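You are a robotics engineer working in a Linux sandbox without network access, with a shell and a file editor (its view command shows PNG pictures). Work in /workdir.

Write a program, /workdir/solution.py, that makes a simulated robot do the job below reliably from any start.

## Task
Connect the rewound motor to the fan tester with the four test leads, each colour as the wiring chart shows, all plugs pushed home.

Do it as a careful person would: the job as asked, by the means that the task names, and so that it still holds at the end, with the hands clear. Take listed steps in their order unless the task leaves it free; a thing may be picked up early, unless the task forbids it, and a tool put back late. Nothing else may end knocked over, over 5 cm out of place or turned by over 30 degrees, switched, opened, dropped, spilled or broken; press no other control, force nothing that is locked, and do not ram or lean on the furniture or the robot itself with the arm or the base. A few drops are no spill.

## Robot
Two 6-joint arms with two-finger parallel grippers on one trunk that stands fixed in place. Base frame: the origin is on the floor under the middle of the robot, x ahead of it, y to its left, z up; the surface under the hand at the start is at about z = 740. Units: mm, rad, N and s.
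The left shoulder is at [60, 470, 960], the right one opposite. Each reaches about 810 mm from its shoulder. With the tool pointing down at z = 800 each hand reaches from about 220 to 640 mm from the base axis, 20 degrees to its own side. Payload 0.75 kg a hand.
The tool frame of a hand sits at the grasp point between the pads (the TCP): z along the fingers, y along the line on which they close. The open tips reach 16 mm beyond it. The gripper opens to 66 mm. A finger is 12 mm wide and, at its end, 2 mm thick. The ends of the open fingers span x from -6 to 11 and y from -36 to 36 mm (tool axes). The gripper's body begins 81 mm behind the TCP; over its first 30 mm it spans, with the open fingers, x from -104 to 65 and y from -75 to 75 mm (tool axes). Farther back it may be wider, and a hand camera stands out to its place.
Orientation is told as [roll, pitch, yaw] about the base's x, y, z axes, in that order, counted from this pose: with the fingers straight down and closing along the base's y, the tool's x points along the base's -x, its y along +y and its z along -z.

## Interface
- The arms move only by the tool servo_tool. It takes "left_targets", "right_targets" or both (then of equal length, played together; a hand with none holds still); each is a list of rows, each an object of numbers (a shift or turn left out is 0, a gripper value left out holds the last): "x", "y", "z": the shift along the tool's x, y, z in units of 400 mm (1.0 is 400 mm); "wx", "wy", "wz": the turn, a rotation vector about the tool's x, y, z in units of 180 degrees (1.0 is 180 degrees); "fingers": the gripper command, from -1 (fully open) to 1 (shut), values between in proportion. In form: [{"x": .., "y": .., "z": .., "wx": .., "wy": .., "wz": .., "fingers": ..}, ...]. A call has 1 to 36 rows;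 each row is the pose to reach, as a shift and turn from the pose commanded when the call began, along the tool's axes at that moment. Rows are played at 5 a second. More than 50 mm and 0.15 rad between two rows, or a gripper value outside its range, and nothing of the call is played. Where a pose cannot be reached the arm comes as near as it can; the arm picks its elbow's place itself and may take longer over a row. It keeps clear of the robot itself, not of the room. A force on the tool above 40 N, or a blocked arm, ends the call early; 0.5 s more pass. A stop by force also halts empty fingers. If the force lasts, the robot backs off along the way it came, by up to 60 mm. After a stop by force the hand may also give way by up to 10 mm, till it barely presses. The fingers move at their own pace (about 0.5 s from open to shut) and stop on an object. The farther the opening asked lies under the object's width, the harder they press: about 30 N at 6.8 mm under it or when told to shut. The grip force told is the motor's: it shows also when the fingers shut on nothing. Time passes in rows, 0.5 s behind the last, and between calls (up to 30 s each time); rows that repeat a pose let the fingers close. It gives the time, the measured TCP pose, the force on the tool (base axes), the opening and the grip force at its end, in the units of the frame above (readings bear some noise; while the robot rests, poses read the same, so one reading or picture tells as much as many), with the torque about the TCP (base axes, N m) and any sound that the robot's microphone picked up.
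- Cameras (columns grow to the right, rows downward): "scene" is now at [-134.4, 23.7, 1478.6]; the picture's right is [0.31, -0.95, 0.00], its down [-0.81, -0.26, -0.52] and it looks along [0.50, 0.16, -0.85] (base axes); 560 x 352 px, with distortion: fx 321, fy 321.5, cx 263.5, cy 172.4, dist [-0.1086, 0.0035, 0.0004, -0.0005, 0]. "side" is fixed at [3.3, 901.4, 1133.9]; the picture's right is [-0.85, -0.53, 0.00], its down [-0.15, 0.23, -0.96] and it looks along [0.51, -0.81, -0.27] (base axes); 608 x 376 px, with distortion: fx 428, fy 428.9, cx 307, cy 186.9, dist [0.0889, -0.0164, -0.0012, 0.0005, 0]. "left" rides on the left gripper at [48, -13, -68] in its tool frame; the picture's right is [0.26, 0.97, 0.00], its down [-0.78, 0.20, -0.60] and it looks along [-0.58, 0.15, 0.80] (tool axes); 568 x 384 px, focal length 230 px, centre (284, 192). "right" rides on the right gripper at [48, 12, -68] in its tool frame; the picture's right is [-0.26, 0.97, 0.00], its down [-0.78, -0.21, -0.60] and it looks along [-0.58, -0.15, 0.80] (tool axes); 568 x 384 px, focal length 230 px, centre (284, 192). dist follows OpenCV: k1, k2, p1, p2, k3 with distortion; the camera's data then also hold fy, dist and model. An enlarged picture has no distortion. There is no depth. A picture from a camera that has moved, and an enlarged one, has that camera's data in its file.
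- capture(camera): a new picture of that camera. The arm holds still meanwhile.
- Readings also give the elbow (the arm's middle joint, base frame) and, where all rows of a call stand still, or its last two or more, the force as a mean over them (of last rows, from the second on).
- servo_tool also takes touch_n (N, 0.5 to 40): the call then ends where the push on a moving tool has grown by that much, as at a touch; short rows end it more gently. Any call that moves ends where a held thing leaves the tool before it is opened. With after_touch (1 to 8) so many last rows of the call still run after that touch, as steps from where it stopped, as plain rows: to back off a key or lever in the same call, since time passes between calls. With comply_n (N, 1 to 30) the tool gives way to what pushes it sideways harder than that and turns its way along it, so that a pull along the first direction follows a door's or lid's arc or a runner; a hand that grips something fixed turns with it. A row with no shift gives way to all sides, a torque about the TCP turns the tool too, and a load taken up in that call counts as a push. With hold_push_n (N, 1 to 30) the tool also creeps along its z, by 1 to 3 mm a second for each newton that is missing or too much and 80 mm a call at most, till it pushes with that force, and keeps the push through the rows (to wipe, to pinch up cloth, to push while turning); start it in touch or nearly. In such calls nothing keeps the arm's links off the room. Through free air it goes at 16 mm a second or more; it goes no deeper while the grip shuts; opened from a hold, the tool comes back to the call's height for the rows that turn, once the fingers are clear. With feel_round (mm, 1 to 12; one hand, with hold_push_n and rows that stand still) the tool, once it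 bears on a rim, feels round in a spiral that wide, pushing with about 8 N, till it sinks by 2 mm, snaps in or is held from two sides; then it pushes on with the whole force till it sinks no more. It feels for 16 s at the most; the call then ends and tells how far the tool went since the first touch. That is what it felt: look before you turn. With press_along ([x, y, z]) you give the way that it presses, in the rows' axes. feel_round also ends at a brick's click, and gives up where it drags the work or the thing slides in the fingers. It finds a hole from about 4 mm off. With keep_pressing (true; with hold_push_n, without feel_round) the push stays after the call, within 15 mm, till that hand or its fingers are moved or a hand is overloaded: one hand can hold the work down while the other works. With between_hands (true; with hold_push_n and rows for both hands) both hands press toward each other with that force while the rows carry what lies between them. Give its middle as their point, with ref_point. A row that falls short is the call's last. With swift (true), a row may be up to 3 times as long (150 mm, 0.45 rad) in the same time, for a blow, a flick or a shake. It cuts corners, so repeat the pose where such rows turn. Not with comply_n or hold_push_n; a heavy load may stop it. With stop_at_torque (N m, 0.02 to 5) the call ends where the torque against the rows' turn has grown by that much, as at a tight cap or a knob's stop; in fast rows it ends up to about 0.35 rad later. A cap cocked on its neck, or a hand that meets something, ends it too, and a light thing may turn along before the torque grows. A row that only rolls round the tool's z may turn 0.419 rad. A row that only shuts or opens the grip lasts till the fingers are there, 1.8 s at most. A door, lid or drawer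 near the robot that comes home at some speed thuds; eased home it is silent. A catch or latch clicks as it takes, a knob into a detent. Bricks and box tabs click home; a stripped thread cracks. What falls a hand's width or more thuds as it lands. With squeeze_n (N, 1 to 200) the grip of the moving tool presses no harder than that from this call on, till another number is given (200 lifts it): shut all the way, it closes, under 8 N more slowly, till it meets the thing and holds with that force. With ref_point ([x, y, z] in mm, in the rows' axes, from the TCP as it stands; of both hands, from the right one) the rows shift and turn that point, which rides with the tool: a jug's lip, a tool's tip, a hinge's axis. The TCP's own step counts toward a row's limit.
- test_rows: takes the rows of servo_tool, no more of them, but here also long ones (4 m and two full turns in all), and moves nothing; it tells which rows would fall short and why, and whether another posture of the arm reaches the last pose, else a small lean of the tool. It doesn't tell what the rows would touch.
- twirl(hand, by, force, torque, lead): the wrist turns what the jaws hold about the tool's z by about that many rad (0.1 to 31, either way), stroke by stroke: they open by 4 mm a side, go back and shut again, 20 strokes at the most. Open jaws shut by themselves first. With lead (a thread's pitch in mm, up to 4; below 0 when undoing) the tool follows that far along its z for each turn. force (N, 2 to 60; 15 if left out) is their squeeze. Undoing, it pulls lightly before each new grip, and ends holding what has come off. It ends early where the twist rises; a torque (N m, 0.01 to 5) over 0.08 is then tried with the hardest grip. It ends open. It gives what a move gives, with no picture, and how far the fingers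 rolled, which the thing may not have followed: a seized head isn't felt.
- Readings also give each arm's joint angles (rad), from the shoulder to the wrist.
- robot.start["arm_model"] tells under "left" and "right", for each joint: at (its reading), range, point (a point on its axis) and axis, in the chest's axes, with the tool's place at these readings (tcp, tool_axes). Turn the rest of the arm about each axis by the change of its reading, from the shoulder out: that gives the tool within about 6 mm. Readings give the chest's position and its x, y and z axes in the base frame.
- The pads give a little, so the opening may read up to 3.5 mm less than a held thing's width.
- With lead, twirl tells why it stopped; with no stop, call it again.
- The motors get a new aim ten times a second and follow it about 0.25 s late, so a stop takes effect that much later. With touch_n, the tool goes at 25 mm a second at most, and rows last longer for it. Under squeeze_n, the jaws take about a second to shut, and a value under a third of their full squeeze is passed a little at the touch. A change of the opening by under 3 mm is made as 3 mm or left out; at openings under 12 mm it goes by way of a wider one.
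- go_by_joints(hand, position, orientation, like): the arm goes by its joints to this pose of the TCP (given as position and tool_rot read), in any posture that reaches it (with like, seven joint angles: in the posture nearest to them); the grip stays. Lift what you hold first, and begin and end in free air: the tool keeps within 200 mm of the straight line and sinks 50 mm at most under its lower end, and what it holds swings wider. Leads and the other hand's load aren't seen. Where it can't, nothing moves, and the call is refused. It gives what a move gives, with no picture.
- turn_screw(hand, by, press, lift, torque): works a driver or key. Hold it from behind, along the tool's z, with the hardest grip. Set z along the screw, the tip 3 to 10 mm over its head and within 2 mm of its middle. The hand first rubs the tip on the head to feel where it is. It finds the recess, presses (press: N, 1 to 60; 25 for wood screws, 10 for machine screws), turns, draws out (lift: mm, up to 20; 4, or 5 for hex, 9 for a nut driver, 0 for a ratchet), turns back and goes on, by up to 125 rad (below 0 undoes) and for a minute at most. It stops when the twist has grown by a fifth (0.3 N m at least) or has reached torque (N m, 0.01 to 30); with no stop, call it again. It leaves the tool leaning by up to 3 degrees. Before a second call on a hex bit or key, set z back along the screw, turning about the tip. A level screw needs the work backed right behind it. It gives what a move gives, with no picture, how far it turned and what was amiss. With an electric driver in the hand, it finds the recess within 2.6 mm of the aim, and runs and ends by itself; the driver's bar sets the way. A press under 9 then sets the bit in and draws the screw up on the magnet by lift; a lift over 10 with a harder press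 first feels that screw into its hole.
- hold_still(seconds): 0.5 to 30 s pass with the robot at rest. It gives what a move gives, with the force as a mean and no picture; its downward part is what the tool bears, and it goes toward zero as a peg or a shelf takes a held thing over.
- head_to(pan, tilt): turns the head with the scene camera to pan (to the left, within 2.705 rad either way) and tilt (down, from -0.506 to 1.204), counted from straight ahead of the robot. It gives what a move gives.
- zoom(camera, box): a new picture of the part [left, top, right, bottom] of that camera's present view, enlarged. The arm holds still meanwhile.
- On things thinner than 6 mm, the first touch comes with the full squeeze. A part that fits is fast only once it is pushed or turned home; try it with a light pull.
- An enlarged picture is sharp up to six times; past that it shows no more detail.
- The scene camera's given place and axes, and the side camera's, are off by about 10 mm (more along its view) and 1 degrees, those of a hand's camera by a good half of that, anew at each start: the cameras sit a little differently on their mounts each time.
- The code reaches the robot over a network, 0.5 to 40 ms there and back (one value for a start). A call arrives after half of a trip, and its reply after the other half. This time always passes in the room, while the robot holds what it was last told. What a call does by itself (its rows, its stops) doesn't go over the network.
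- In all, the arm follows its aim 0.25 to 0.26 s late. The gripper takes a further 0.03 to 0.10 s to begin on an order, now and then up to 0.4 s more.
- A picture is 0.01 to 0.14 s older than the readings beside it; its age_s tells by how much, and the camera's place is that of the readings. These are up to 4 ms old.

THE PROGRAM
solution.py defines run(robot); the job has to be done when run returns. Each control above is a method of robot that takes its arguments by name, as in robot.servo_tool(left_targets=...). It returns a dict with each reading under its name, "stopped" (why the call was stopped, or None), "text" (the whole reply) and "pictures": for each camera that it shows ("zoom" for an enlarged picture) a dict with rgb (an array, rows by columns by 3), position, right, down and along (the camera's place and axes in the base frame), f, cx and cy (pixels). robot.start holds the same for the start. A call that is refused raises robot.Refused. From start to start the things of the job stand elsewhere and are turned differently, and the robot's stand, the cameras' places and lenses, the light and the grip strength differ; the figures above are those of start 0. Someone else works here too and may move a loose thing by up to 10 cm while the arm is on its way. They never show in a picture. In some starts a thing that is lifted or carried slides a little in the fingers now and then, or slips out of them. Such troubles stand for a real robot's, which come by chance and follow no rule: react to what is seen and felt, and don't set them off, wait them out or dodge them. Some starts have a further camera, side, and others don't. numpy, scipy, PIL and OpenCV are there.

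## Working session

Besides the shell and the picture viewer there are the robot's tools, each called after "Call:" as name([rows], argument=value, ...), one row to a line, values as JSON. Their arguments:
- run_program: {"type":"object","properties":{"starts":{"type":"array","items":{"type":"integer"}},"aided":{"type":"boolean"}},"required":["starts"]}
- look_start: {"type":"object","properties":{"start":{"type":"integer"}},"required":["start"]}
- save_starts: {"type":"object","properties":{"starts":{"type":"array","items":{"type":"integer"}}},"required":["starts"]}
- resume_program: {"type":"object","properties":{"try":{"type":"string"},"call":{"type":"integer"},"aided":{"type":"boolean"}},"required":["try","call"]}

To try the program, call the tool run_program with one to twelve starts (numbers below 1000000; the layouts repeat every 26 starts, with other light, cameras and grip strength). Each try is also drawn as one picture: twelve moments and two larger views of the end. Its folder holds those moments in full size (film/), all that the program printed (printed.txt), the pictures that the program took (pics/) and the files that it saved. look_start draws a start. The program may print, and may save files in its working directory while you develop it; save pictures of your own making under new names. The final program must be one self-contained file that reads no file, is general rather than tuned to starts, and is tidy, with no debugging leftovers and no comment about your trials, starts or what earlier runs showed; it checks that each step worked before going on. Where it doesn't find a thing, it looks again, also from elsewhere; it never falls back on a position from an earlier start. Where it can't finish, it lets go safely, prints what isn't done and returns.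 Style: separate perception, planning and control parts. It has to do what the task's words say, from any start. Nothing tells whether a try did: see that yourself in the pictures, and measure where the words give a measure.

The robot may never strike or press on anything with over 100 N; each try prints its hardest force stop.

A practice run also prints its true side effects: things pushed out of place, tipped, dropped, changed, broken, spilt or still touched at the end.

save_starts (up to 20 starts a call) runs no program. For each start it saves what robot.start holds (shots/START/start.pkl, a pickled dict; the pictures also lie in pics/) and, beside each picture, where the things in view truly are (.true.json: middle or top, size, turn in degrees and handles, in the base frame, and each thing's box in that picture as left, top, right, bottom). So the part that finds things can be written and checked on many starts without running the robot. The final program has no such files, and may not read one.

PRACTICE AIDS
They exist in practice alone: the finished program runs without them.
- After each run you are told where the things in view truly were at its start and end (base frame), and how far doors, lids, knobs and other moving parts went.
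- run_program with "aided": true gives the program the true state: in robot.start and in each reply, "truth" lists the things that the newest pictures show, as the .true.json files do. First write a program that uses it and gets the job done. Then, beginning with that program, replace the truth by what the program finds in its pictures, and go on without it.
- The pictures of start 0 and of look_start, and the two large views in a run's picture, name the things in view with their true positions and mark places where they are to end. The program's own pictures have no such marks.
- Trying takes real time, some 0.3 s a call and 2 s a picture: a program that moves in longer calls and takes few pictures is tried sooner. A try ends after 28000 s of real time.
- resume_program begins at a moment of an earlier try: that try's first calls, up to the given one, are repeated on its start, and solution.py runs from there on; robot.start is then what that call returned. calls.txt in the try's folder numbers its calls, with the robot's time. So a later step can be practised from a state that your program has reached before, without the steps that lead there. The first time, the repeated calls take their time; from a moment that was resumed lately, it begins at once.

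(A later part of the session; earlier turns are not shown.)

View /workdir/dev/v/m.png

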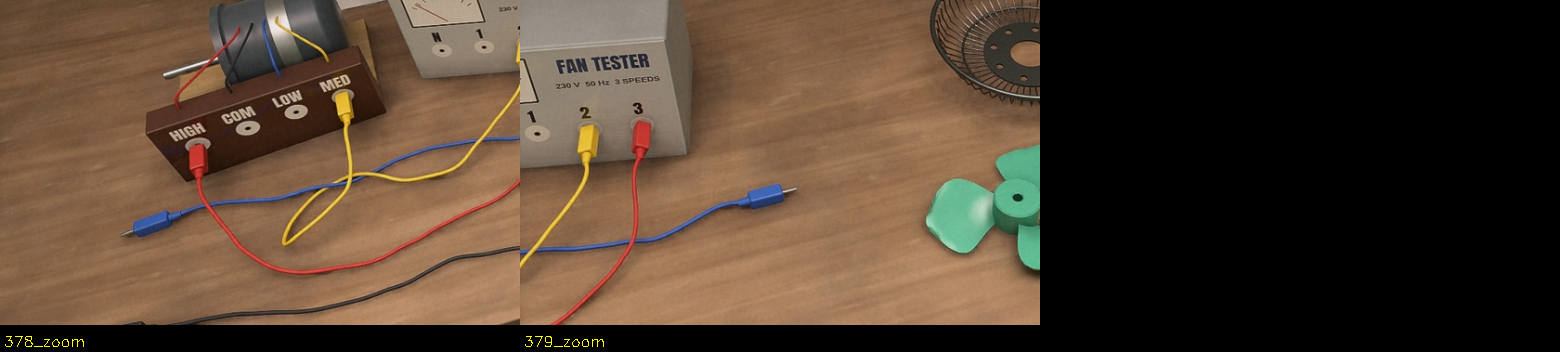

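```bash
cd /workdir; ls; ls dev dev/src; wc -l dev/src/*; cat dev/build.sh dev/final.sh; cat dev/src/a_head.py
```

```text
dev
pics
runs
shots
solution.py
start0
dev:
base.py
build.sh
c1.py
c2.py
c3.py
col.py
dbg.py
dm.py
e0.py
e1.py
e2.py
e3.py
e4.py
e5.py
e6.py
e7.py
e8.py
e9.py
ed.py
ehead.py
final.sh
fing.py
fing2.py
fing3.py
fing4.py
io_.py
lay.py
log.txt
mont.py
p1.py
pushes.py
reach.py
sol.py
src
src_017
t1.py
t2.py
t3.py
t4.py
t5.py
t6.py
t7.py
v

dev/src:
a_head.py
b_view.py
c_plug.py
d_panel.py
e_chart.py
h_kin.py
i_plan.py
m_arm.py
p_skills.py
t_job.py
  133 dev/src/a_head.py
  198 dev/src/b_view.py
  136 dev/src/c_plug.py
  132 dev/src/d_panel.py
   79 dev/src/e_chart.py
   39 dev/src/h_kin.py
  218 dev/src/i_plan.py
  175 dev/src/m_arm.py
  224 dev/src/p_skills.py
  264 dev/src/t_job.py
 1598 total
#!/bin/bash
# build.sh [extra files...]: development build with logging; final.sh makes the clean program
cd /workdir/dev; cat src/[a-z]_*.py dbg.py > sol.py; cat sol.py "$@" > ../solution.py
#!/bin/bash
cd /workdir/dev; cat src/[a-z]_*.py | grep -v '#DBG' > ../solution.py
"""Connect the rewound motor to the fan tester with the four test leads.

The head camera finds the two socket panels and the plugs and reads the wiring chart. Each plug
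is then taken from the bench by a tilted hand, lined up with its socket by that hand's camera,
pushed home and checked. Units: mm, rad, N. Poses are in the base frame unless told otherwise.
"""
import itertools
from dataclasses import dataclass, field

import cv2
import numpy as np
from scipy import ndimage
from scipy.spatial.transform import Rotation

# =================================================================================================
# Geometry and the shapes of things
# =================================================================================================

DEG = np.pi / 180
BENCH_Z = 740.0
SIDES = ("left", "right")
COLOURS = ("black", "blue", "yellow", "red")

# A plug's frame: origin in the middle of its square body, x toward the pin, z up.
BODY_LENGTH, BODY_WIDTH, PIN_LENGTH, SLEEVE_LENGTH = 30.0, 13.0, 14.0, 10.0
PIN_TIP = BODY_LENGTH / 2 + PIN_LENGTH
PLUG_Z = BENCH_Z + BODY_WIDTH / 2

# A panel's frame: origin on its face amid the sockets, x into the panel, y to the left, z up.
SOCKET_Y = np.array([69.0, 23.0, -23.0, -69.0])
SOCKET_Z = BENCH_Z + 48.5
RING_RADIUS, HOLE_RADIUS = 10.55, 2.15
HOLE_DROP = 0.8  # a seated pin shows this far below the middle of its ring

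# The instruments behind their panels, as blocks: from x, to x, half width, height over the bench.
INSTRUMENT_BLOCKS = {"motor": ((0, 30, 100, 86), (30, 145, 100, 130)), "tester": ((0, 130, 105, 150),)}

# The motor's sockets sit in a thin block, which stands free behind the leftmost of them.
BLOCK_THICKNESS, FREE_SOCKET = 25.0, ("motor", 0)

FINGER_END, WIDE_OPEN = 16.0, 66.0
TOOL_DOWN = np.diag([-1.0, 1.0, -1.0])


def unit(vector):
    vector = np.asarray(vector, float)
    return vector / np.maximum(np.linalg.norm(vector, axis=-1, keepdims=True), 1e-9)


def wrapped(angle):
    return (angle + np.pi) % (2 * np.pi) - np.pi


def ramp(value, low, high):
    return np.clip((value - low) / (high - low), 0.0, 1.0)


def grid(*axes):
    """All combinations of the axes' values, one to a row."""
    return np.stack(np.meshgrid(*axes, indexing="ij"), -1).reshape(-1, len(axes)).astype(float)


def turn(axes, *angles):
    """The rotation by these angles about the named axes, each carried along by those before."""
    return Rotation.from_euler(axes.upper(), angles if len(angles) > 1 else angles[0]).as_matrix()


class Pose:
    """A rigid placement. pose @ pose chains two of them, pose @ points carries points."""

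    def __init__(self, position=(0, 0, 0), axes=None):
        self.position = np.array(position, float)
        self.axes = np.eye(3) if axes is None else np.array(axes, float)

    def __matmul__(self, other):
        if isinstance(other, Pose):
            return Pose(self @ other.position, self.axes @ other.axes)
        return np.asarray(other, float) @ self.axes.T + self.position

    @property
    def inverse(self):
        return Pose(-self.position @ self.axes, self.axes.T)

    @property
    def heading(self):
        return np.arctan2(self.axes[1, 0], self.axes[0, 0])

    def shifted(self, shift):
        """This pose, moved along the axes that it is given in."""
        return Pose(self.position + shift, self.axes)

    def stepped(self, step):
        """This pose, moved by a shift and a rotation vector in its own axes."""
        return self @ Pose(step[:3], Rotation.from_rotvec(step[3:]).as_matrix())

    def step_to(self, other):
        gap = self.inverse @ other
        return np.r_[gap.position, Rotation.from_matrix(gap.axes).as_rotvec()]


def level_pose(x, y, z, heading):
    return Pose((x, y, z), turn("z", heading))


def finger_corners(sign, opening, length=60.0):
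    """Corners of one finger in the tool frame: of its end first, then of a cut this far behind."""
    corners = []
    for back in (0.0, length):
        inner, outer = opening / 2 + 0.09 * back, opening / 2 + 1.4 + 0.442 * back
        near, far = 5.06 + 0.217 * back, -5.06 - 0.316 * back
        corners += [(x, sign * y, FINGER_END - back)
                    for x, y in ((near, inner), (far, inner), (far, outer), (near, outer))]
    return np.array(corners)


def rounded_body(radius=1.5):
    """Points on the eight rounded corners of a plug's body."""
    half = np.array([BODY_LENGTH, BODY_WIDTH, BODY_WIDTH]) / 2 - radius
    octant = unit(grid(*[range(4)] * 3)[1:]) * radius + half
    return (grid(*[(-1, 1)] * 3)[:, None] * octant).reshape(-1, 3)


def turned_part(*cuts):
    """Points on circles about the x axis, each given as (x, radius)."""
    angle = np.linspace(0, 2 * np.pi, 24, endpoint=False)
    return np.array([(x, r * np.cos(a), r * np.sin(a)) for x, r in cuts for a in angle])


PLUG_BODY = rounded_body()
PLUG_PIN = turned_part((BODY_LENGTH / 2, 2.0), (PIN_TIP - 2, 2.0), (PIN_TIP, 0.5))
PLUG_SLEEVE = turned_part((-BODY_LENGTH / 2, 4.2), (-BODY_LENGTH / 2 - SLEEVE_LENGTH, 3.0))
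PLUG_CORD = turned_part((-BODY_LENGTH / 2 - SLEEVE_LENGTH + 1, 3.0), (-45, 8.0))
```

```bash
cd /workdir; cat dev/src/p_skills.py
```

```text
# =================================================================================================
# Control: taking a plug and putting it into a socket
# =================================================================================================

def holds_plug(arm):
    return BODY_WIDTH - 4 < arm.opening < BODY_WIDTH + 1.5


def sight_plug(arm, colour, expected):
    """The plug near its expected pose, as the hand's camera sees it."""
    view = arm.look(cube(expected.position, 60))
    found = find_plugs(view, colour, expected.position[:2], (70, 70))
    log("sight", [(s, p.position - expected.position, wrapped(p.heading - expected.heading) / DEG) for s, p in found])  #DBG
    for score, plug in found:
        if (score > 0.9 and np.linalg.norm(plug.position - expected.position) < 45
                and abs(wrapped(plug.heading - expected.heading)) < 25 * DEG):
            return plug
    raise Setback(f"the {colour} plug is not where it was seen")


def refit_plug(arm, colour, plug, first=False):
    """The lying plug's pose from a close look."""
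    view = arm.look(cube(plug.position, 24 if first else 20))
    spread = (10, 10, 8, 0.05, 0.05, 0.2) if first else (4, 4, 3, 0.05, 0.05, 0.05)
    fit = fit_lying_plug(view, colour, plug, spread)
    log("refit", fit.pose.position, Rotation.from_matrix(fit.pose.axes).as_euler("ZXY") / DEG, fit.share, fit.count)  #DBG
    dbg(view, "plug", plugpts(view, fit.pose))  #DBG
    return level_pose(*fit.pose.position, fit.pose.heading) if fit.share > 0.45 and fit.count > 30 else plug


def take_plug(arm, colour, grasp, expected):
    """From the grasp's standoff, pick the plug up. Returns about its pose in the tool frame."""
    plug = refit_plug(arm, colour, sight_plug(arm, colour, expected), first=True)
    arm.settle(grasp.tool(plug, 55), 4.0, 2)
    plug = refit_plug(arm, colour, plug, first=True)
    for _ in range(3):
        arm.settle(grasp.tool(plug, 26), 2.0)
        plug = refit_plug(arm, colour, plug)
        arm.settle(grasp.tool(plug, 13), 1.5)
        arm.play([grasp.tool(plug, -8)], stride=4.0, touch_n=4)
        plug = refit_plug(arm, colour, plug)
        along, aside, above = (arm.pose @ (0, 0, FINGER_END) - grasp.tool(plug) @ (0, 0, FINGER_END)) @ plug.axes
        log("astride", along, aside, above, arm.force)  #DBG
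        if abs(along) < 4.5 and abs(aside) < 4.5 and above < 4:
            break
        arm.go(arm.pose.shifted((0, 0, 26)), stride=10.0)
    else:
        raise Setback(f"the fingers did not get astride the {colour} plug")
    held = grasp.held.stepped((-along, 0, -above, 0, 0, 0))
    sink = 1.0 + (grasp.opening - BODY_WIDTH) / 2 * abs(np.sin(grasp.roll))
    arm.play([arm.pose.shifted((0, 0, -sink * part)) for part in (0.3, 0.6, 1, 1)], 0.0)
    log("width", arm.opening, arm.force)  #DBG
    if not holds_plug(arm):
        arm.grip(grasp.opening)
        raise Setback(f"the fingers did not close on the {colour} plug alone")
    arm.go(arm.pose.shifted((0, 0, 25)), arm.pose.shifted((0, 0, 70) - 25 * plug.axes[:, 0]), stride=15.0)
    return held


def put_down(arm, place, held):
    """Lower a held plug from above a place on the bench, and let go of it."""
    arm.settle(place.shifted((0, 0, 25)) @ held.inverse, 3.0)
    arm.play([place.shifted((0, 0, -20)) @ held.inverse], stride=4.0, touch_n=4)
    arm.grip(SOCKET_OPENING)


def refit_held(arm, colour, held):
    """The held plug's pose in the tool frame from a close look, and that view."""
    view = arm.look(cube(arm.pose @ held @ (8, 0, 0), 16))
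    fit = fit_held_plug(view, colour, held)
    log("held", fmt(held.step_to(fit.pose)), "abs", fmt(Grasp("left", 20 * DEG).held.step_to(fit.pose)), fit.share, fit.count)  #DBG
    dbg(view, "held", plugpts(view, arm.pose @ fit.pose))  #DBG
    if not holds_plug(arm) or fit.count < 20 or fit.share < 0.4:
        raise Setback(f"the {colour} plug does not sit well in the fingers")
    return fit.pose, view


def pinch_home(arm, colour, plug):
    """From above a plug that stands proud, pinch it and the socket's block together. Tells if it snapped."""
    snaps = arm.robot.snaps
    for above in (75, 52, 20, 0):
        view = arm.look(cube(plug.position, 45 if above == 75 else 24))
        if above == 75:
            _, plug = align_plug(view, colour_mask(view, colour), plug, 36, 0)
        fit = fit_lying_plug(view, colour, plug, (10, 10, 10, 0.2, 0.05, 0.05))
        log("pinch fit", fit.pose.position, Rotation.from_matrix(fit.pose.axes).as_euler("ZYX") / DEG, fit.share, fit.count)  #DBG
        dbg(view, "plug", plugpts(view, fit.pose))  #DBG
        if fit.share < 0.45:
            raise Setback(f"the {colour} plug is not seen in its socket")
        plug = Pose(fit.pose.position, plug.axes)
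        arm.settle(pinch_tool(plug, above), 1.0)
        log("  at", fmt(pinch_tool(plug, above).step_to(arm.pose)), arm.force)  #DBG
    arm.look(cube(plug.position, 40))  #DBG
    arm.grip(0.0)
    log("pinched", arm.opening, arm.robot.snaps - snaps, arm.force)  #DBG
    arm.look(cube(plug.position, 40))  #DBG
    arm.grip(WIDE_OPEN)
    arm.go(pinch_tool(plug, 75), stride=15.0)
    return arm.robot.snaps > snaps


class Insertion:
    """Brings a held plug from the lookout into its socket.

    face is the panel's pose as this hand sees it, which is some millimetres from the head's.
    """

    def __init__(self, arm, colour, held, panel, socket, roll):
        self.arm, self.colour, self.held = arm, colour, held
        self.panel, self.socket, self.roll = panel, socket, roll
        self.face, self.bias = panel.pose, np.array((0.0, 0.0, HOLE_DROP))

    @property
    def inward(self):
        return self.face.axes[:, 0]

    @property
    def tip(self):
        """The pin's tip from the middle of the hole's mouth, in the panel's axes."""
        return self.face.inverse @ self.arm.pose @ self.held @ (PIN_TIP, 0, 0) - (0, SOCKET_Y[self.socket], 0) + self.bias

    def tool_at(self, gap):
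        return facing(self.face @ Pose(-self.bias), self.socket, self.roll, gap) @ self.held.inverse

    def run(self):
        self.sight_panel()
        self.arm.settle(self.tool_at(15), 4.0, 2)
        self.measure()
        try:
            for attempt in range(6):
                self.line_up()
                if self.push(rocking=attempt % 2):
                    break
                self.draw_back()
            else:
                raise Setback(f"the {self.colour} plug did not go home")
        except Setback:
            if holds_plug(self.arm):
                self.draw_back()
            raise
        self.panel.plugs[self.socket] = self.colour
        self.measure(); log("RESULT", self.colour, self.panel.name, "tip", self.tip, truth_of("motor", "tester", self.colour + " test plug"))  #DBG
        self.arm.grip(SOCKET_OPENING)

    def sight_panel(self):
        view = self.arm.look(self.face @ grid((0,), (-125, 125), (-40, 55)))
        hide_plug(view, self.arm.pose @ self.held)
        likeness, face = match_face(view, self.panel, self.face, (100, 36))
        hide_standing_plugs(view, face, self.panel.plugs)
        fit = fit_sockets([view], face, (20, 20, 20, 0.1, 0.1, 0.1), (3, 2, 1, 1), self.face)
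        dbg(view, "high", ringpts(fit.pose))  #DBG
        log("lookout", likeness, fmt(self.face.step_to(fit.pose)), fit.share, fit.count)  #DBG
        if likeness < 0.5 or fit.share < 0.4:
            raise Setback(f"the {self.panel.name}'s sockets are not where they were seen")
        self.face = self.arm.true_up(fit.pose, self.face.axes)
        log("twist", fmt(Pose().step_to(self.arm.twist)))  #DBG

    def measure(self):
        """Look at the plug and the sockets anew."""
        wide = self.arm.look(self.face @ grid((0,), (-85, 85), (-15, 15)))
        self.held, close = refit_held(self.arm, self.colour, self.held)
        for view in (wide, close):
            hide_plug(view, self.arm.pose @ self.held)
            hide_standing_plugs(view, self.face, self.panel.plugs)
        fit = fit_sockets([close, wide], self.face, (4, 4, 4, 0.015, 0.015, 0.015), (6, 4, 2, 1, 1))
        dbg(close, "near", ringpts(fit.pose) + plugpts(close, self.arm.pose @ self.held)); dbg(wide, "wide", ringpts(fit.pose))  #DBG
        log("measure", fmt(self.face.step_to(fit.pose)), fit.share, fit.count)  #DBG
        if fit.share < 0.35:
            raise Setback(f"the {self.panel.name}'s sockets are out of sight")
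        self.face = fit.pose
        log("  tip", self.tip)  #DBG

    def line_up(self):
        """Bring the pin just before the hole."""
        for _ in range(3):
            for attempt in range(4):
                self.arm.edge_to(self.tool_at(5), self.inward)
                log("  edge", self.tip, self.tool_at(5).step_to(self.arm.pose)[3:] / DEG)  #DBG
                if np.linalg.norm(self.tip[1:]) < 0.6:
                    break
            self.measure()
            if np.linalg.norm(self.tip[1:]) < 1.0:
                break

    def push(self, rocking):
        """Move the pin in, push harder by steps, and let the arm go slack. Tells if the plug snapped home.

        The push is level, as a side load jams the pin, and ends if the instrument begins to slide.
        """
        arm, snaps = self.arm, self.arm.robot.snaps
        arm.go(self.tool_at(0), self.tool_at(-10), stride=2.5)
        depth = self.tip[0]
        log("entered?", self.tip, arm.force @ self.face.axes)  #DBG
        push = Push(arm, self.inward, arm.pose @ self.held @ (PIN_TIP - depth, 0, 0))
        for step, force in enumerate(np.arange(2, 24, 1.5)):
            if arm.robot.snaps > snaps or self.tip[0] > PIN_LENGTH + 4 or (force > 7 and self.tip[0] < 4):
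                break
            swing = (0, 0, (-1) ** step * 1.5 * DEG * (rocking and force > 7))
            stopped = push.apply(force, min(push.travel, PIN_LENGTH - depth), swing)
            log("  press", force, self.tip, arm.force @ self.face.axes)  #DBG
            if stopped:
                return arm.robot.snaps > snaps
        log("PUSH", self.panel.name, self.socket, arm.side, "snap", arm.robot.snaps - snaps, "F", force - 1.5, "tip", self.tip)  #DBG
        push.apply(0, push.travel + depth - 10)
        log("  slack", self.tip, arm.force @ self.face.axes)  #DBG
        return arm.robot.snaps > snaps

    def draw_back(self):
        """Draw the pin out and away. If it stood on the face beside the hole, learn from where."""
        arm = self.arm
        if self.tip[0] > -3:
            self.measure()
        if -3 < self.tip[0] < 3:
            sight = (arm.pose @ self.held @ (PIN_TIP, 0, 0) - arm.pose @ arm.mount.position) @ self.face.axes
            self.bias -= 0.5 * sight * self.tip[0] / sight[0]
            log("MISSED, bias", self.bias, self.tip)  #DBG
        pull = Push(arm, -self.inward, arm.pose @ self.held.position)
        for force in np.arange(0, 20, 1.5):
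            if self.tip[0] < 0 or pull.apply(force, pull.travel + 6):
                break
            log("  pull", force, self.tip, arm.force @ self.face.axes)  #DBG
        arm.settle(self.tool_at(12), 4.0)
        self.measure()
```

```bash
cd /workdir; cat dev/src/m_arm.py
```

```text
# =================================================================================================
# Control: cameras and arms
# =================================================================================================

class Setback(Exception):
    """A step did not work out."""


class Listener:
    """Passes calls on to the robot, and counts the snaps of plugs that its microphone hears."""

    def __init__(self, robot):
        self.robot, self.start, self.snaps = robot, robot.start, 0

    def __getattr__(self, control):
        def call(**arguments):
            try:
                reply = getattr(self.robot, control)(**arguments)
            except self.robot.Refused as refusal:
                raise Setback(f"{control} was refused: {refusal}") from refusal
            self.snaps += any(line.startswith("heard") and "snap" in line for line in reply["text"].splitlines())
            trace(control, reply)  #DBG
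            return reply
        return call


def cube(centre, half):
    return centre + grid(*[(-half, half)] * 3)


def zoom_on(robot, name, present, points):
    """An enlarged picture of the part of a camera's present view that holds the points."""
    pixels = np.clip(present.project(points), 0, present.size)
    low, high = pixels.min(0), pixels.max(0)
    extent = present.size * np.clip(((high - low) / present.size).max(), 1 / 6, 1.0)
    corner = np.clip((low + high - extent) / 2, 0, present.size - extent)
    return robot.zoom(camera=name, box=[int(v) for v in np.r_[corner, corner + extent]])["pictures"]["zoom"]


class Head:
    """The head with the scene camera."""

    def __init__(self, robot):
        self.robot, self.angles, self.present = robot, None, None

    def aim(self, pan, tilt):
        if self.angles != (pan, tilt):
            self.robot.head_to(pan=pan, tilt=tilt)
            self.angles, self.present = (pan, tilt), View(self.robot.capture(camera="scene")["pictures"]["scene"])

    def look(self, points):
        """A view enlarged about the points."""
        return View(zoom_on(self.robot, "scene", self.present, points))


class Arm:
    """One arm with its gripper and camera. Every move is counted from the measured pose.

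    The hand is truly turned a few degrees from its reading; twist holds that turn as last seen.
    """

    def __init__(self, robot, side):
        self.robot, self.side, self.twist = robot, side, Pose()
        self.read(robot.start)
        self.lens = robot.start["pictures"][side]
        self.mount = self.stated_mount = self.reading.inverse @ View(self.lens).camera

    @property
    def pose(self):
        return self.reading @ self.twist

    def read(self, reply):
        axes = Rotation.from_euler("xyz", reply[f"{self.side}_tool_rot"]).as_matrix() @ TOOL_DOWN
        self.reading = Pose(reply[f"{self.side}_position"], axes)
        self.opening = reply[f"{self.side}_grip_width"]
        self.force = np.array(reply[f"{self.side}_contact_force"], float)

    def calibrate(self):
        """Find where the hand's camera truly sits, from the open fingers. Tells if that worked."""
        picture = self.robot.capture(camera=self.side)["pictures"][self.side]
        mount, share = calibrate_hand_camera(picture, View(picture).camera @ self.stated_mount.inverse, self.opening)
        log("calibrate", self.side, share)  #DBG
        if share > 0.8:
            self.mount = mount
        return share > 0.8

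    def true_up(self, seen, axes):
        """Correct the twist so that a thing seen at this pose gets its known axes; returns its pose."""
        relative = self.pose.inverse @ seen
        self.twist = Pose(axes=self.reading.axes.T @ axes @ relative.axes.T)
        return self.pose @ relative

    def look(self, points=None):
        """A view from the hand's camera: all of it, or enlarged about the points."""
        if points is None:
            picture = self.robot.capture(camera=self.side)["pictures"][self.side]
        else:
            picture = zoom_on(self.robot, self.side, View(self.lens, self.pose @ self.mount), points)
        self.reading = View(picture).camera @ self.stated_mount.inverse
        return View(picture, self.pose @ self.mount, self.pose, self.opening)

    def play(self, poses, opening=None, stride=40.0, **options):
        """Pass through the poses in rows no longer than the stride. Returns why it stopped, or None."""
        poses = [pose @ self.twist.inverse for pose in poses]
        while poses:
            rows, last = [], self.reading
            while poses and len(rows) < 36:
                step = last.step_to(poses[0])
                parts = np.ceil(max(np.linalg.norm(step[:3]) / stride, np.linalg.norm(step[3:]) / 0.13))
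                last = last.stepped(step / parts) if parts > 1 else poses.pop(0)
                row = self.reading.step_to(last) / np.repeat((400, np.pi), 3)
                rows.append(dict(zip(("x", "y", "z", "wx", "wy", "wz"), row.tolist())))
                if opening is not None:
                    rows[-1]["fingers"] = float(np.clip(1 - opening / 33, -1, 1))
            reply = self.robot.servo_tool(**{f"{self.side}_targets": rows}, **options)
            self.read(reply)
            if reply["stopped"] or (poses and np.linalg.norm(self.reading.step_to(last)[:3]) > 60):
                return reply["stopped"] or "the arm fell short"
        return None

    def go(self, *poses, **options):
        """Pass through the poses in free air."""
        stopped = self.play(poses, **options)
        if stopped:
            raise Setback(f"the {self.side} arm was stopped: {stopped}")

    def settle(self, goal, tolerance, tries=3):
        """Go to a near pose, and nudge the soft joints on till the readings agree with it."""
        for _ in range(tries):
            step = self.pose.step_to(goal)
            if np.linalg.norm(step[:3]) < tolerance and np.linalg.norm(step[3:]) < 0.02:
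                break
            self.go(goal, stride=15.0)

    def grip(self, opening):
        return self.play([self.pose] * 4, opening)

    def edge_to(self, goal, onward):
        """Go to a near pose so that every joint comes in from the side that a move onward needs.

        The joints' friction then holds them all back alike each time, and they go on without slack.
        """
        joints = joint_angles(self.side, goal @ self.twist.inverse)
        lead = wrapped(joint_angles(self.side, goal.shifted(4 * onward) @ self.twist.inverse) - joints)
        run_up = lead + np.where(lead < 0, -1, 1) * JOINT_SLACK
        self.go(*[arm_frames(self.side, joints - part * run_up)[2] @ self.twist for part in (1, 1, 0.5, 0.15, 0)])


class Push:
    """A push along a line from the hand's present pose.

    The joints are soft, so their aims are set ahead by as much as the wanted force bends them.
    """

    def __init__(self, arm, direction, point):
        self.arm, self.direction, self.start = arm, direction, arm.reading
        self.point = arm.reading.inverse @ point
        self.aim = joint_angles(arm.side, arm.reading)

    @property
    def travel(self):
        return (self.arm.reading @ self.point - self.start @ self.point) @ self.direction

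    def apply(self, force, travel, swing=(0, 0, 0)):
        """Push with this force from so far along the line, turned by a rotation vector about the point.

        Returns why the arm was stopped, or None.
        """
        arm, pivot = self.arm, Pose(self.start @ self.point)
        place = (pivot.stepped(np.r_[travel * self.direction, swing]) @ pivot.inverse) @ self.start
        wrench = force * np.r_[self.direction, np.cross(arm.reading.axes @ self.point, self.direction)]
        aim = joint_angles(arm.side, place) + jacobian(arm.side, arm.reading).T @ wrench / JOINT_STIFFNESS
        turns, self.aim = wrapped(aim - self.aim), aim
        return arm.play([arm_frames(arm.side, joint_angles(arm.side, arm.reading) + turns)[2] @ arm.twist])
```

```bash
cd /workdir; cat dev/src/t_job.py dev/ehead.py dev/e9.py dev/dbg.py
```

```text
# =================================================================================================
# The job
# =================================================================================================

HEAD_AIMS = ((0.08, 0.8), (0.45, 0.75), (-0.3, 0.75))
PARKING = {side: Pose((320, 540 * sign, 1000), TOOL_DOWN) for side, sign in zip(SIDES, (1, -1))}
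HAND_STATIONS = (("left", 230, 420), ("left", 230, 200), ("left", 330, 60),
                 ("right", 230, -330), ("right", 230, -120), ("right", 330, -200))
BENCH_MIDDLE, BENCH_EXTENT = (420, 90), (250, 560)
LEAD_REACH = 450.0
MOST_SETBACKS = 8  #DBG


@dataclass
class Task:
    """A loose plug and the socket that it belongs in."""
    colour: str
    plug: Pose
    panel: Panel
    socket: int
    grasp: Grasp = None


class Job:
    """What is known of the bench, and the steps that connect the leads."""

    def __init__(self, robot):
        robot = Listener(robot)
        self.head = Head(robot)
        self.arms = {side: Arm(robot, side) for side in SIDES}
        self.panels, self.sockets = {}, {}
        self.bench_views, self.failed = [], []

    @property
    def boxes(self):
        return obstacles(self.panels.values())

    def open_panels(self, colour):
        return [panel for panel in self.panels.values() if colour not in panel.plugs.values()]

    def missing(self):
        """The connections that are still to be made, as (colour, instrument)."""
        return [(colour, name) for colour in COLOURS for name in INSTRUMENT_BLOCKS
                if name not in self.panels or colour not in self.panels[name].plugs.values()]

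    def run(self):
        """Work on till everything is connected or there were too many setbacks."""
        setbacks = 0
        while self.missing() and setbacks < MOST_SETBACKS:
            try:
                if not self.sockets:
                    self.get_ready()
                    self.find_panels()
                    self.read_chart()
                self.connect(self.choose())
            except Setback as setback:
                print(f"Setback: {setback}.")
                setbacks += 1
            self.withdraw()
            if not self.missing():
                self.inspect()

    # ---- moving about

    def travel(self, arm, goal, **options):
        arm.go(*plan_route(arm.side, arm.pose, goal, self.boxes), **options)

    def park(self, arm):
        if np.linalg.norm(arm.pose.position - PARKING[arm.side].position) > 40:
            self.travel(arm, PARKING[arm.side])

    def withdraw(self):
        """Draw both hands back from whatever they are at, and park them."""
        for arm in self.arms.values():
            if arm.pose.position[2] < BENCH_Z + 90:
                arm.play([arm.pose @ Pose((0, 0, -70))], stride=15.0)
            for _ in range(3):
                try:
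                    self.park(arm)
                    break
                except Setback:
                    arm.play([arm.pose.shifted((-30, 0, 60))], stride=15.0)

    def get_ready(self):
        """Calibrate each hand's camera over the bare bench, and clear the head's view."""
        for arm, sign in zip(self.arms.values(), (1, -1)):
            for x, y in ((360, 400), (300, 300), (380, 500)):
                self.travel(arm, Pose((x, y * sign, 950), TOOL_DOWN), opening=66.0)
                if arm.calibrate():
                    break
            self.park(arm)

    # ---- looking

    def cameras(self):
        """Cameras to search with, one after another; each is brought into place first."""
        self.head.aim(*HEAD_AIMS[0])
        yield self.head
        for side, x, y in HAND_STATIONS:
            for other in self.arms.values():
                if other.side != side:
                    self.park(other)
            self.travel(self.arms[side], Pose((x, y, 950), TOOL_DOWN), opening=66.0)
            yield self.arms[side]
        self.park(self.arms[side])
        for aim in HEAD_AIMS[1:]:
            self.head.aim(*aim)
            yield self.head

    def find_panels(self):
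        for camera in self.cameras():
            for y in (80, 280, -120):
                view = camera.look(grid((380, 660), (y - 190, y + 190), (SOCKET_Z,)))
                for score, face in find_socket_rows(view, (520, y), (190, 230)):
                    if all(np.linalg.norm(face.position - p.pose.position) > 100 for p in self.panels.values()):
                        close = camera.look(face @ grid((0,), (-120, 120), (-30, 45)))
                        for _, face in find_socket_rows(close, face.position[:2], (40, 130)):
                            panel = describe_panel(close, fit_upright(close, face))
                            self.panels.setdefault(panel.name, panel)
                            log("panel", panel.name, score, panel.pose.position, panel.pose.heading / DEG)  #DBG
                if len(self.panels) == 2:
                    return
        raise Setback("the motor's and the tester's sockets were not both found")

    def read_chart(self):
        middle = np.mean([panel.pose.position for panel in self.panels.values()], 0) + (260, 0, 150)
        for camera in self.cameras():
            bars = find_chart_bars(camera.look(middle + grid((0,), (-450, 450), (-180, 220))), middle)
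            if bars:
                view = camera.look(np.concatenate([cube(end, 115) * (0, 1, 1) + (middle[0], 0, 0)
                                                   for bar in bars.values() for end in bar]))
                bars = find_chart_bars(view, middle)
            if bars:
                sockets = {name: match_words(chart_words(view, bars, end), self.panels[name].words)
                           for end, name in enumerate(("motor", "tester"))}
                log("chart", sockets)  #DBG
                if all(sockets.values()):
                    self.sockets = sockets
                    return
        raise Setback("the wiring chart could not be read")

    def track_panel(self, panel):
        """Look with the head whether an instrument has moved. Tells if it was seen."""
        self.head.aim(*HEAD_AIMS[0])
        view = self.head.look(panel.pose @ grid((0,), (-200, 200), (-125, 140)))
        likeness, face = match_face(view, panel, panel.pose, (115, 125))
        log("track", panel.name, likeness, fmt(panel.pose.step_to(stood_on_bench(view, face))))  #DBG
        if likeness > 0.6:
            face = stood_on_bench(view, face)
            hide_standing_plugs(view, face, panel.plugs)
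            moved = panel.pose.step_to(face)
            if np.linalg.norm(moved[:3]) > 4 or abs(moved[5]) > 2 * DEG:
                panel.pose = fit_upright(view, face)
        return likeness > 0.6

    def survey_bench(self, camera):
        """Look over the bench anew, with the instruments and the plugs in them left out."""
        tiles = [grid((190, 620), (y - 270, y + 270), (PLUG_Z,)) for y in (320, -130)]
        self.bench_views = [camera.look(tile) for tile in (tiles if camera is self.head else [None])]
        for view, box in itertools.product(self.bench_views, self.boxes[1:]):
            view.hide(box.corners, 0)

    def loose_plugs(self, colour):
        found = [plug for view in self.bench_views for plug in find_plugs(view, colour, BENCH_MIDDLE, BENCH_EXTENT)]
        log("lying", colour, [(s, p.position[:2], p.heading / DEG) for s, p in best_apart(found, 0.8)])  #DBG
        return [plug for _, plug in best_apart(found, 1.03 if colour == "black" else 0.9)
                if len(self.failed_grasps(colour, plug)) < 4]

    def inspect(self):
        """Look that every plug still stands in its socket; one that doesn't is to be done again."""
        for panel in self.panels.values():
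            self.track_panel(panel)
            view = self.head.look(panel.pose @ grid((-120, 0), (-130, 130), (-50, 40)))
            panel.plugs = {socket: colour for socket, colour in panel.plugs.items()
                           if shows_plug(view, panel.pose, socket, colour)}

    # ---- choosing

    def failed_grasps(self, colour, plug):
        """The grasps that came to nothing with a plug of this colour at this place."""
        return [task.grasp for task in self.failed
                if task.colour == colour and np.linalg.norm(task.plug.position - plug.position) < 20]

    def lead_tasks(self, colour):
        """The loose plugs of a lead with their sockets, each with a rank; the least goes first.

        Leads near the instruments go first, before other leads come to hang over their plugs.
        """
        panels = self.open_panels(colour)
        plugs = self.loose_plugs(colour)[:len(panels)]

        def way(plug, panel):
            return np.linalg.norm(facing(panel.pose, self.sockets[panel.name][colour], 0, 15).position - plug.position)

        order = min(itertools.permutations(panels), key=lambda order: sum(map(way, plugs, order)))
        nearness = min(map(way, plugs, order), default=0) if len(panels) == 2 else 0
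        return [(nearness + 0.01 * way(plug, panel) + max(max(way(other, panel) for other in plugs) - LEAD_REACH, 0)
                 + 300 * max(len(self.failed_grasps(colour, plug)) - 1, 0),
                 Task(colour, plug, panel, self.sockets[panel.name][colour])) for plug, panel in zip(plugs, order)]

    def choose(self):
        """The next task, with its grasp."""
        for panel in self.panels.values():
            self.track_panel(panel)
        for camera in self.cameras():
            self.survey_bench(camera)
            ranked = [entry for colour in COLOURS if self.open_panels(colour) for entry in self.lead_tasks(colour)]
            for _, task in sorted(ranked, key=lambda entry: entry[0]):
                cost, task.grasp = plan_connection(task.plug, task.panel.pose, task.socket, self.boxes,
                                                   self.failed_grasps(task.colour, task.plug))
                log("CHOICE", task.colour, task.panel.name, cost, task.grasp and (task.grasp.side, task.grasp.tilt / DEG, task.grasp.roll / DEG, task.grasp.skew / DEG), "call", CALLS[0])  #DBG
                if cost < np.inf:
                    return task
        raise Setback("no loose plug was found within reach")

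    # ---- connecting

    def connect(self, task):
        """Take the plug and push it home. If that fails, the plug is laid on the bench."""
        arm = self.arms[task.grasp.side]
        for other in self.arms.values():
            if other is not arm:
                self.park(other)
        held = task.grasp.held
        try:
            self.travel(arm, task.grasp.standoff(task.plug), opening=task.grasp.opening)
            held = take_plug(arm, task.colour, task.grasp, task.plug)
            held, _ = refit_held(arm, task.colour, held)
            self.track_panel(task.panel)
            cost, roll = plan_insertion(arm.side, held, task.panel.pose, task.socket, self.boxes)
            log("insertion", cost, roll / DEG)  #DBG
            if cost == np.inf:
                raise Setback(f"the {task.colour} plug has to be taken anew to reach its socket")
            self.travel(arm, lookout(task.panel.pose, task.socket, roll) @ held.inverse, stride=25.0)
            Insertion(arm, task.colour, held, task.panel, task.socket, roll).run()
        except Setback:
            self.failed.append(task)
            if 1.5 < arm.opening < BODY_WIDTH + 6:
                self.lay_aside(arm, task, held)
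            arm.grip(SOCKET_OPENING)
            raise

    def lay_aside(self, arm, task, held):
        """Lay a held plug on a free part of the bench, or else where it was."""
        woods = [(view, colour_mask(view, "wood")) for view in self.bench_views]
        patch = grid(np.arange(-20, 21, 5), np.arange(-20, 21, 4), (-4,))

        def clutter(plug):
            return 1 - max(view.warp(wood, plug @ patch).mean() for view, wood in woods)

        place = plan_layover(arm.side, held, task.panel.pose, task.socket, self.boxes, clutter) or task.plug
        log("lay aside", place.position, place.heading / DEG)  #DBG
        self.travel(arm, place.shifted((0, 0, 50)) @ held.inverse, stride=25.0)
        put_down(arm, place, held)


def run(robot):
    job = Job(robot)
    job.run()
    for colour, name in job.missing():
        print(f"Not done: the {colour} lead is not plugged into the {name}.")
    if not job.missing():
        print("All eight plugs are home, as the wiring chart shows.")

def things(r):
    t=r['truth']; return t['things'] if isinstance(t,dict) else t
class Bare(Arm):
    def __init__(s,robot,side):
        s.robot,s.side,s.twist=Listener(robot),side,Pose(); s.read(robot.start)
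    def read(s,r): Arm.read(s,r); s.reply=r
class Exp:
    def __init__(s,robot,side,col,head,inst,depth):
        s.robot,s.col,s.inst=robot,col,inst; s.a=a=Bare(robot,side); s.A=turn('z',head*DEG); s.n=s.A[:,0]; s.p0=a.pose; s.d0=depth
        s.pt=a.pose.inverse@(a.pose@(0,0,13)+29*s.n)
    def off(s): return (s.a.pose@s.pt-s.p0@s.pt)@s.A+(s.d0,0,0)
    def show(s,tag):
        a=s.a; _print(tag,s.off(),Rotation.from_matrix(a.pose.axes@s.p0.axes.T).as_rotvec()@s.A/DEG,'F',np.round(a.force@s.A),a.robot.snaps,(a.reply['stopped'] or '')[30:60])
    def tr(s):
        T=things(s.robot.capture(camera='scene'))+things(s.robot.capture(camera=s.a.side))
        _print({(*t['centre'],t['yaw'] if t['name']==s.inst else t['tilt']) for t in T if t['name']==s.inst or t['name']==s.col+' test plug' and t['centre'][2]>770})
def thrust(push,steps,**opt):
    arm=push.arm; pivot=Pose(push.start@push.point); poses=[]; here=joint_angles(arm.side,arm.reading); rows=[]
    for force,travel in steps:
        place=push.start.shifted(travel*push.direction)
        wrench=force*np.r_[push.direction,np.cross(arm.reading.axes@push.point,push.direction)]
        aim=joint_angles(arm.side,place)+jacobian(arm.side,arm.reading).T@wrench/JOINT_STIFFNESS
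        st=arm.reading.step_to(arm_frames(arm.side,here+wrapped(aim-push.aim))[2]); _print('   row',st[:3],st[3:]/DEG)
        rows.append(dict(zip(("x","y","z","wx","wy","wz"),(st/np.repeat((400,np.pi),3)).tolist())))
    push.aim=aim; r=arm.robot.servo_tool(**{arm.side+'_targets':rows},**opt); arm.read(r); return r['stopped']
class Again:
    """A robot whose start holds fresh pictures, for resumed tries."""
    def __init__(s,robot):
        s.robot=robot; r=dict(robot.hold_still(seconds=0.5)); r['pictures']={c:robot.capture(camera=c)['pictures'][c] for c in ('left','right')}; s.start=r
    def __getattr__(s,n): return getattr(s.robot,n)
def run(robot):
    job=Job(Again(robot)); a=job.arms['left']; a.calibrate(); job.find_panels()
    p=job.panels['motor']; plug=facing(p.pose,0,0,-10)
    _print(risk('left',[pinch_tool(plug,75)],job.boxes),joint_angles('left',pinch_tool(plug,0)))
    job.travel(a,pinch_tool(plug,95),opening=66)
    try: _print(pinch_home(a,'red',plug))
    except Setback as s: _print(s)
    job.park(a)

np.set_printoptions(precision=1,suppress=True,linewidth=250)
LOG=[]
def _f(x):
    if isinstance(x,(float,np.floating)): return f"{x:.2f}"
    if isinstance(x,(list,tuple)): return "("+" ".join(_f(y) for y in x)+")"
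    return str(x)
def log(*a):
    with open('log.txt','a') as f: f.write(" ".join(_f(x) for x in a)+"\n")
def fmt(s): return f"{s[:3]}{s[3:]/DEG}"
N=[0]
def dbg(view,name,clouds):
    im=view.rgb.astype(np.uint8).copy()
    for pts in clouds:
        for p in np.clip(view.project(pts),-999,9999): cv2.circle(im,(int(round(p[0]*16)),int(round(p[1]*16))),8,(0,255,0),-1,shift=4)
    N[0]+=1; cv2.imwrite(f"d{N[0]:03d}_{name}.jpg",im[:,:,::-1],[cv2.IMWRITE_JPEG_QUALITY,92]); log(f"      d{N[0]:03d}_{name}") if name in('plug','near','high') else None
def plugpts(view,pose): return [pose@convex_outline(view,pose,c,2.0)[0] for c in (PLUG_BODY,PLUG_PIN,PLUG_SLEEVE)]
def ringpts(pose): return [pose@(circle(r,n)+(0,y,0)) for y in SOCKET_Y for r,n in ((RING_RADIUS,24),(HOLE_RADIUS,8))]
_print=print
def print(*a): _print(*a); log("PRINT",*a)
CALLS=[0]
def trace(control,reply):
    CALLS[0]+=1
    for line in reply["text"].splitlines():
        if line.startswith("heard"): log("  ",line,"call",CALLS[0])
    if reply.get("stopped") and "as much as was asked" not in reply["stopped"]: log("   stopped:",reply["stopped"][:110],"call",CALLS[0])
    if control=="capture" or control=="zoom": TRUTH[0]=reply.get("truth")
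TRUTH=[None]
def truth_of(*names):
    t=TRUTH[0]
    if not t: return ""
    t=t['things'] if isinstance(t,dict) else t
    return [(x['name'][:6],np.array(x['centre']),x.get('yaw')) for x in t if any(n in x['name'] for n in names)]
```

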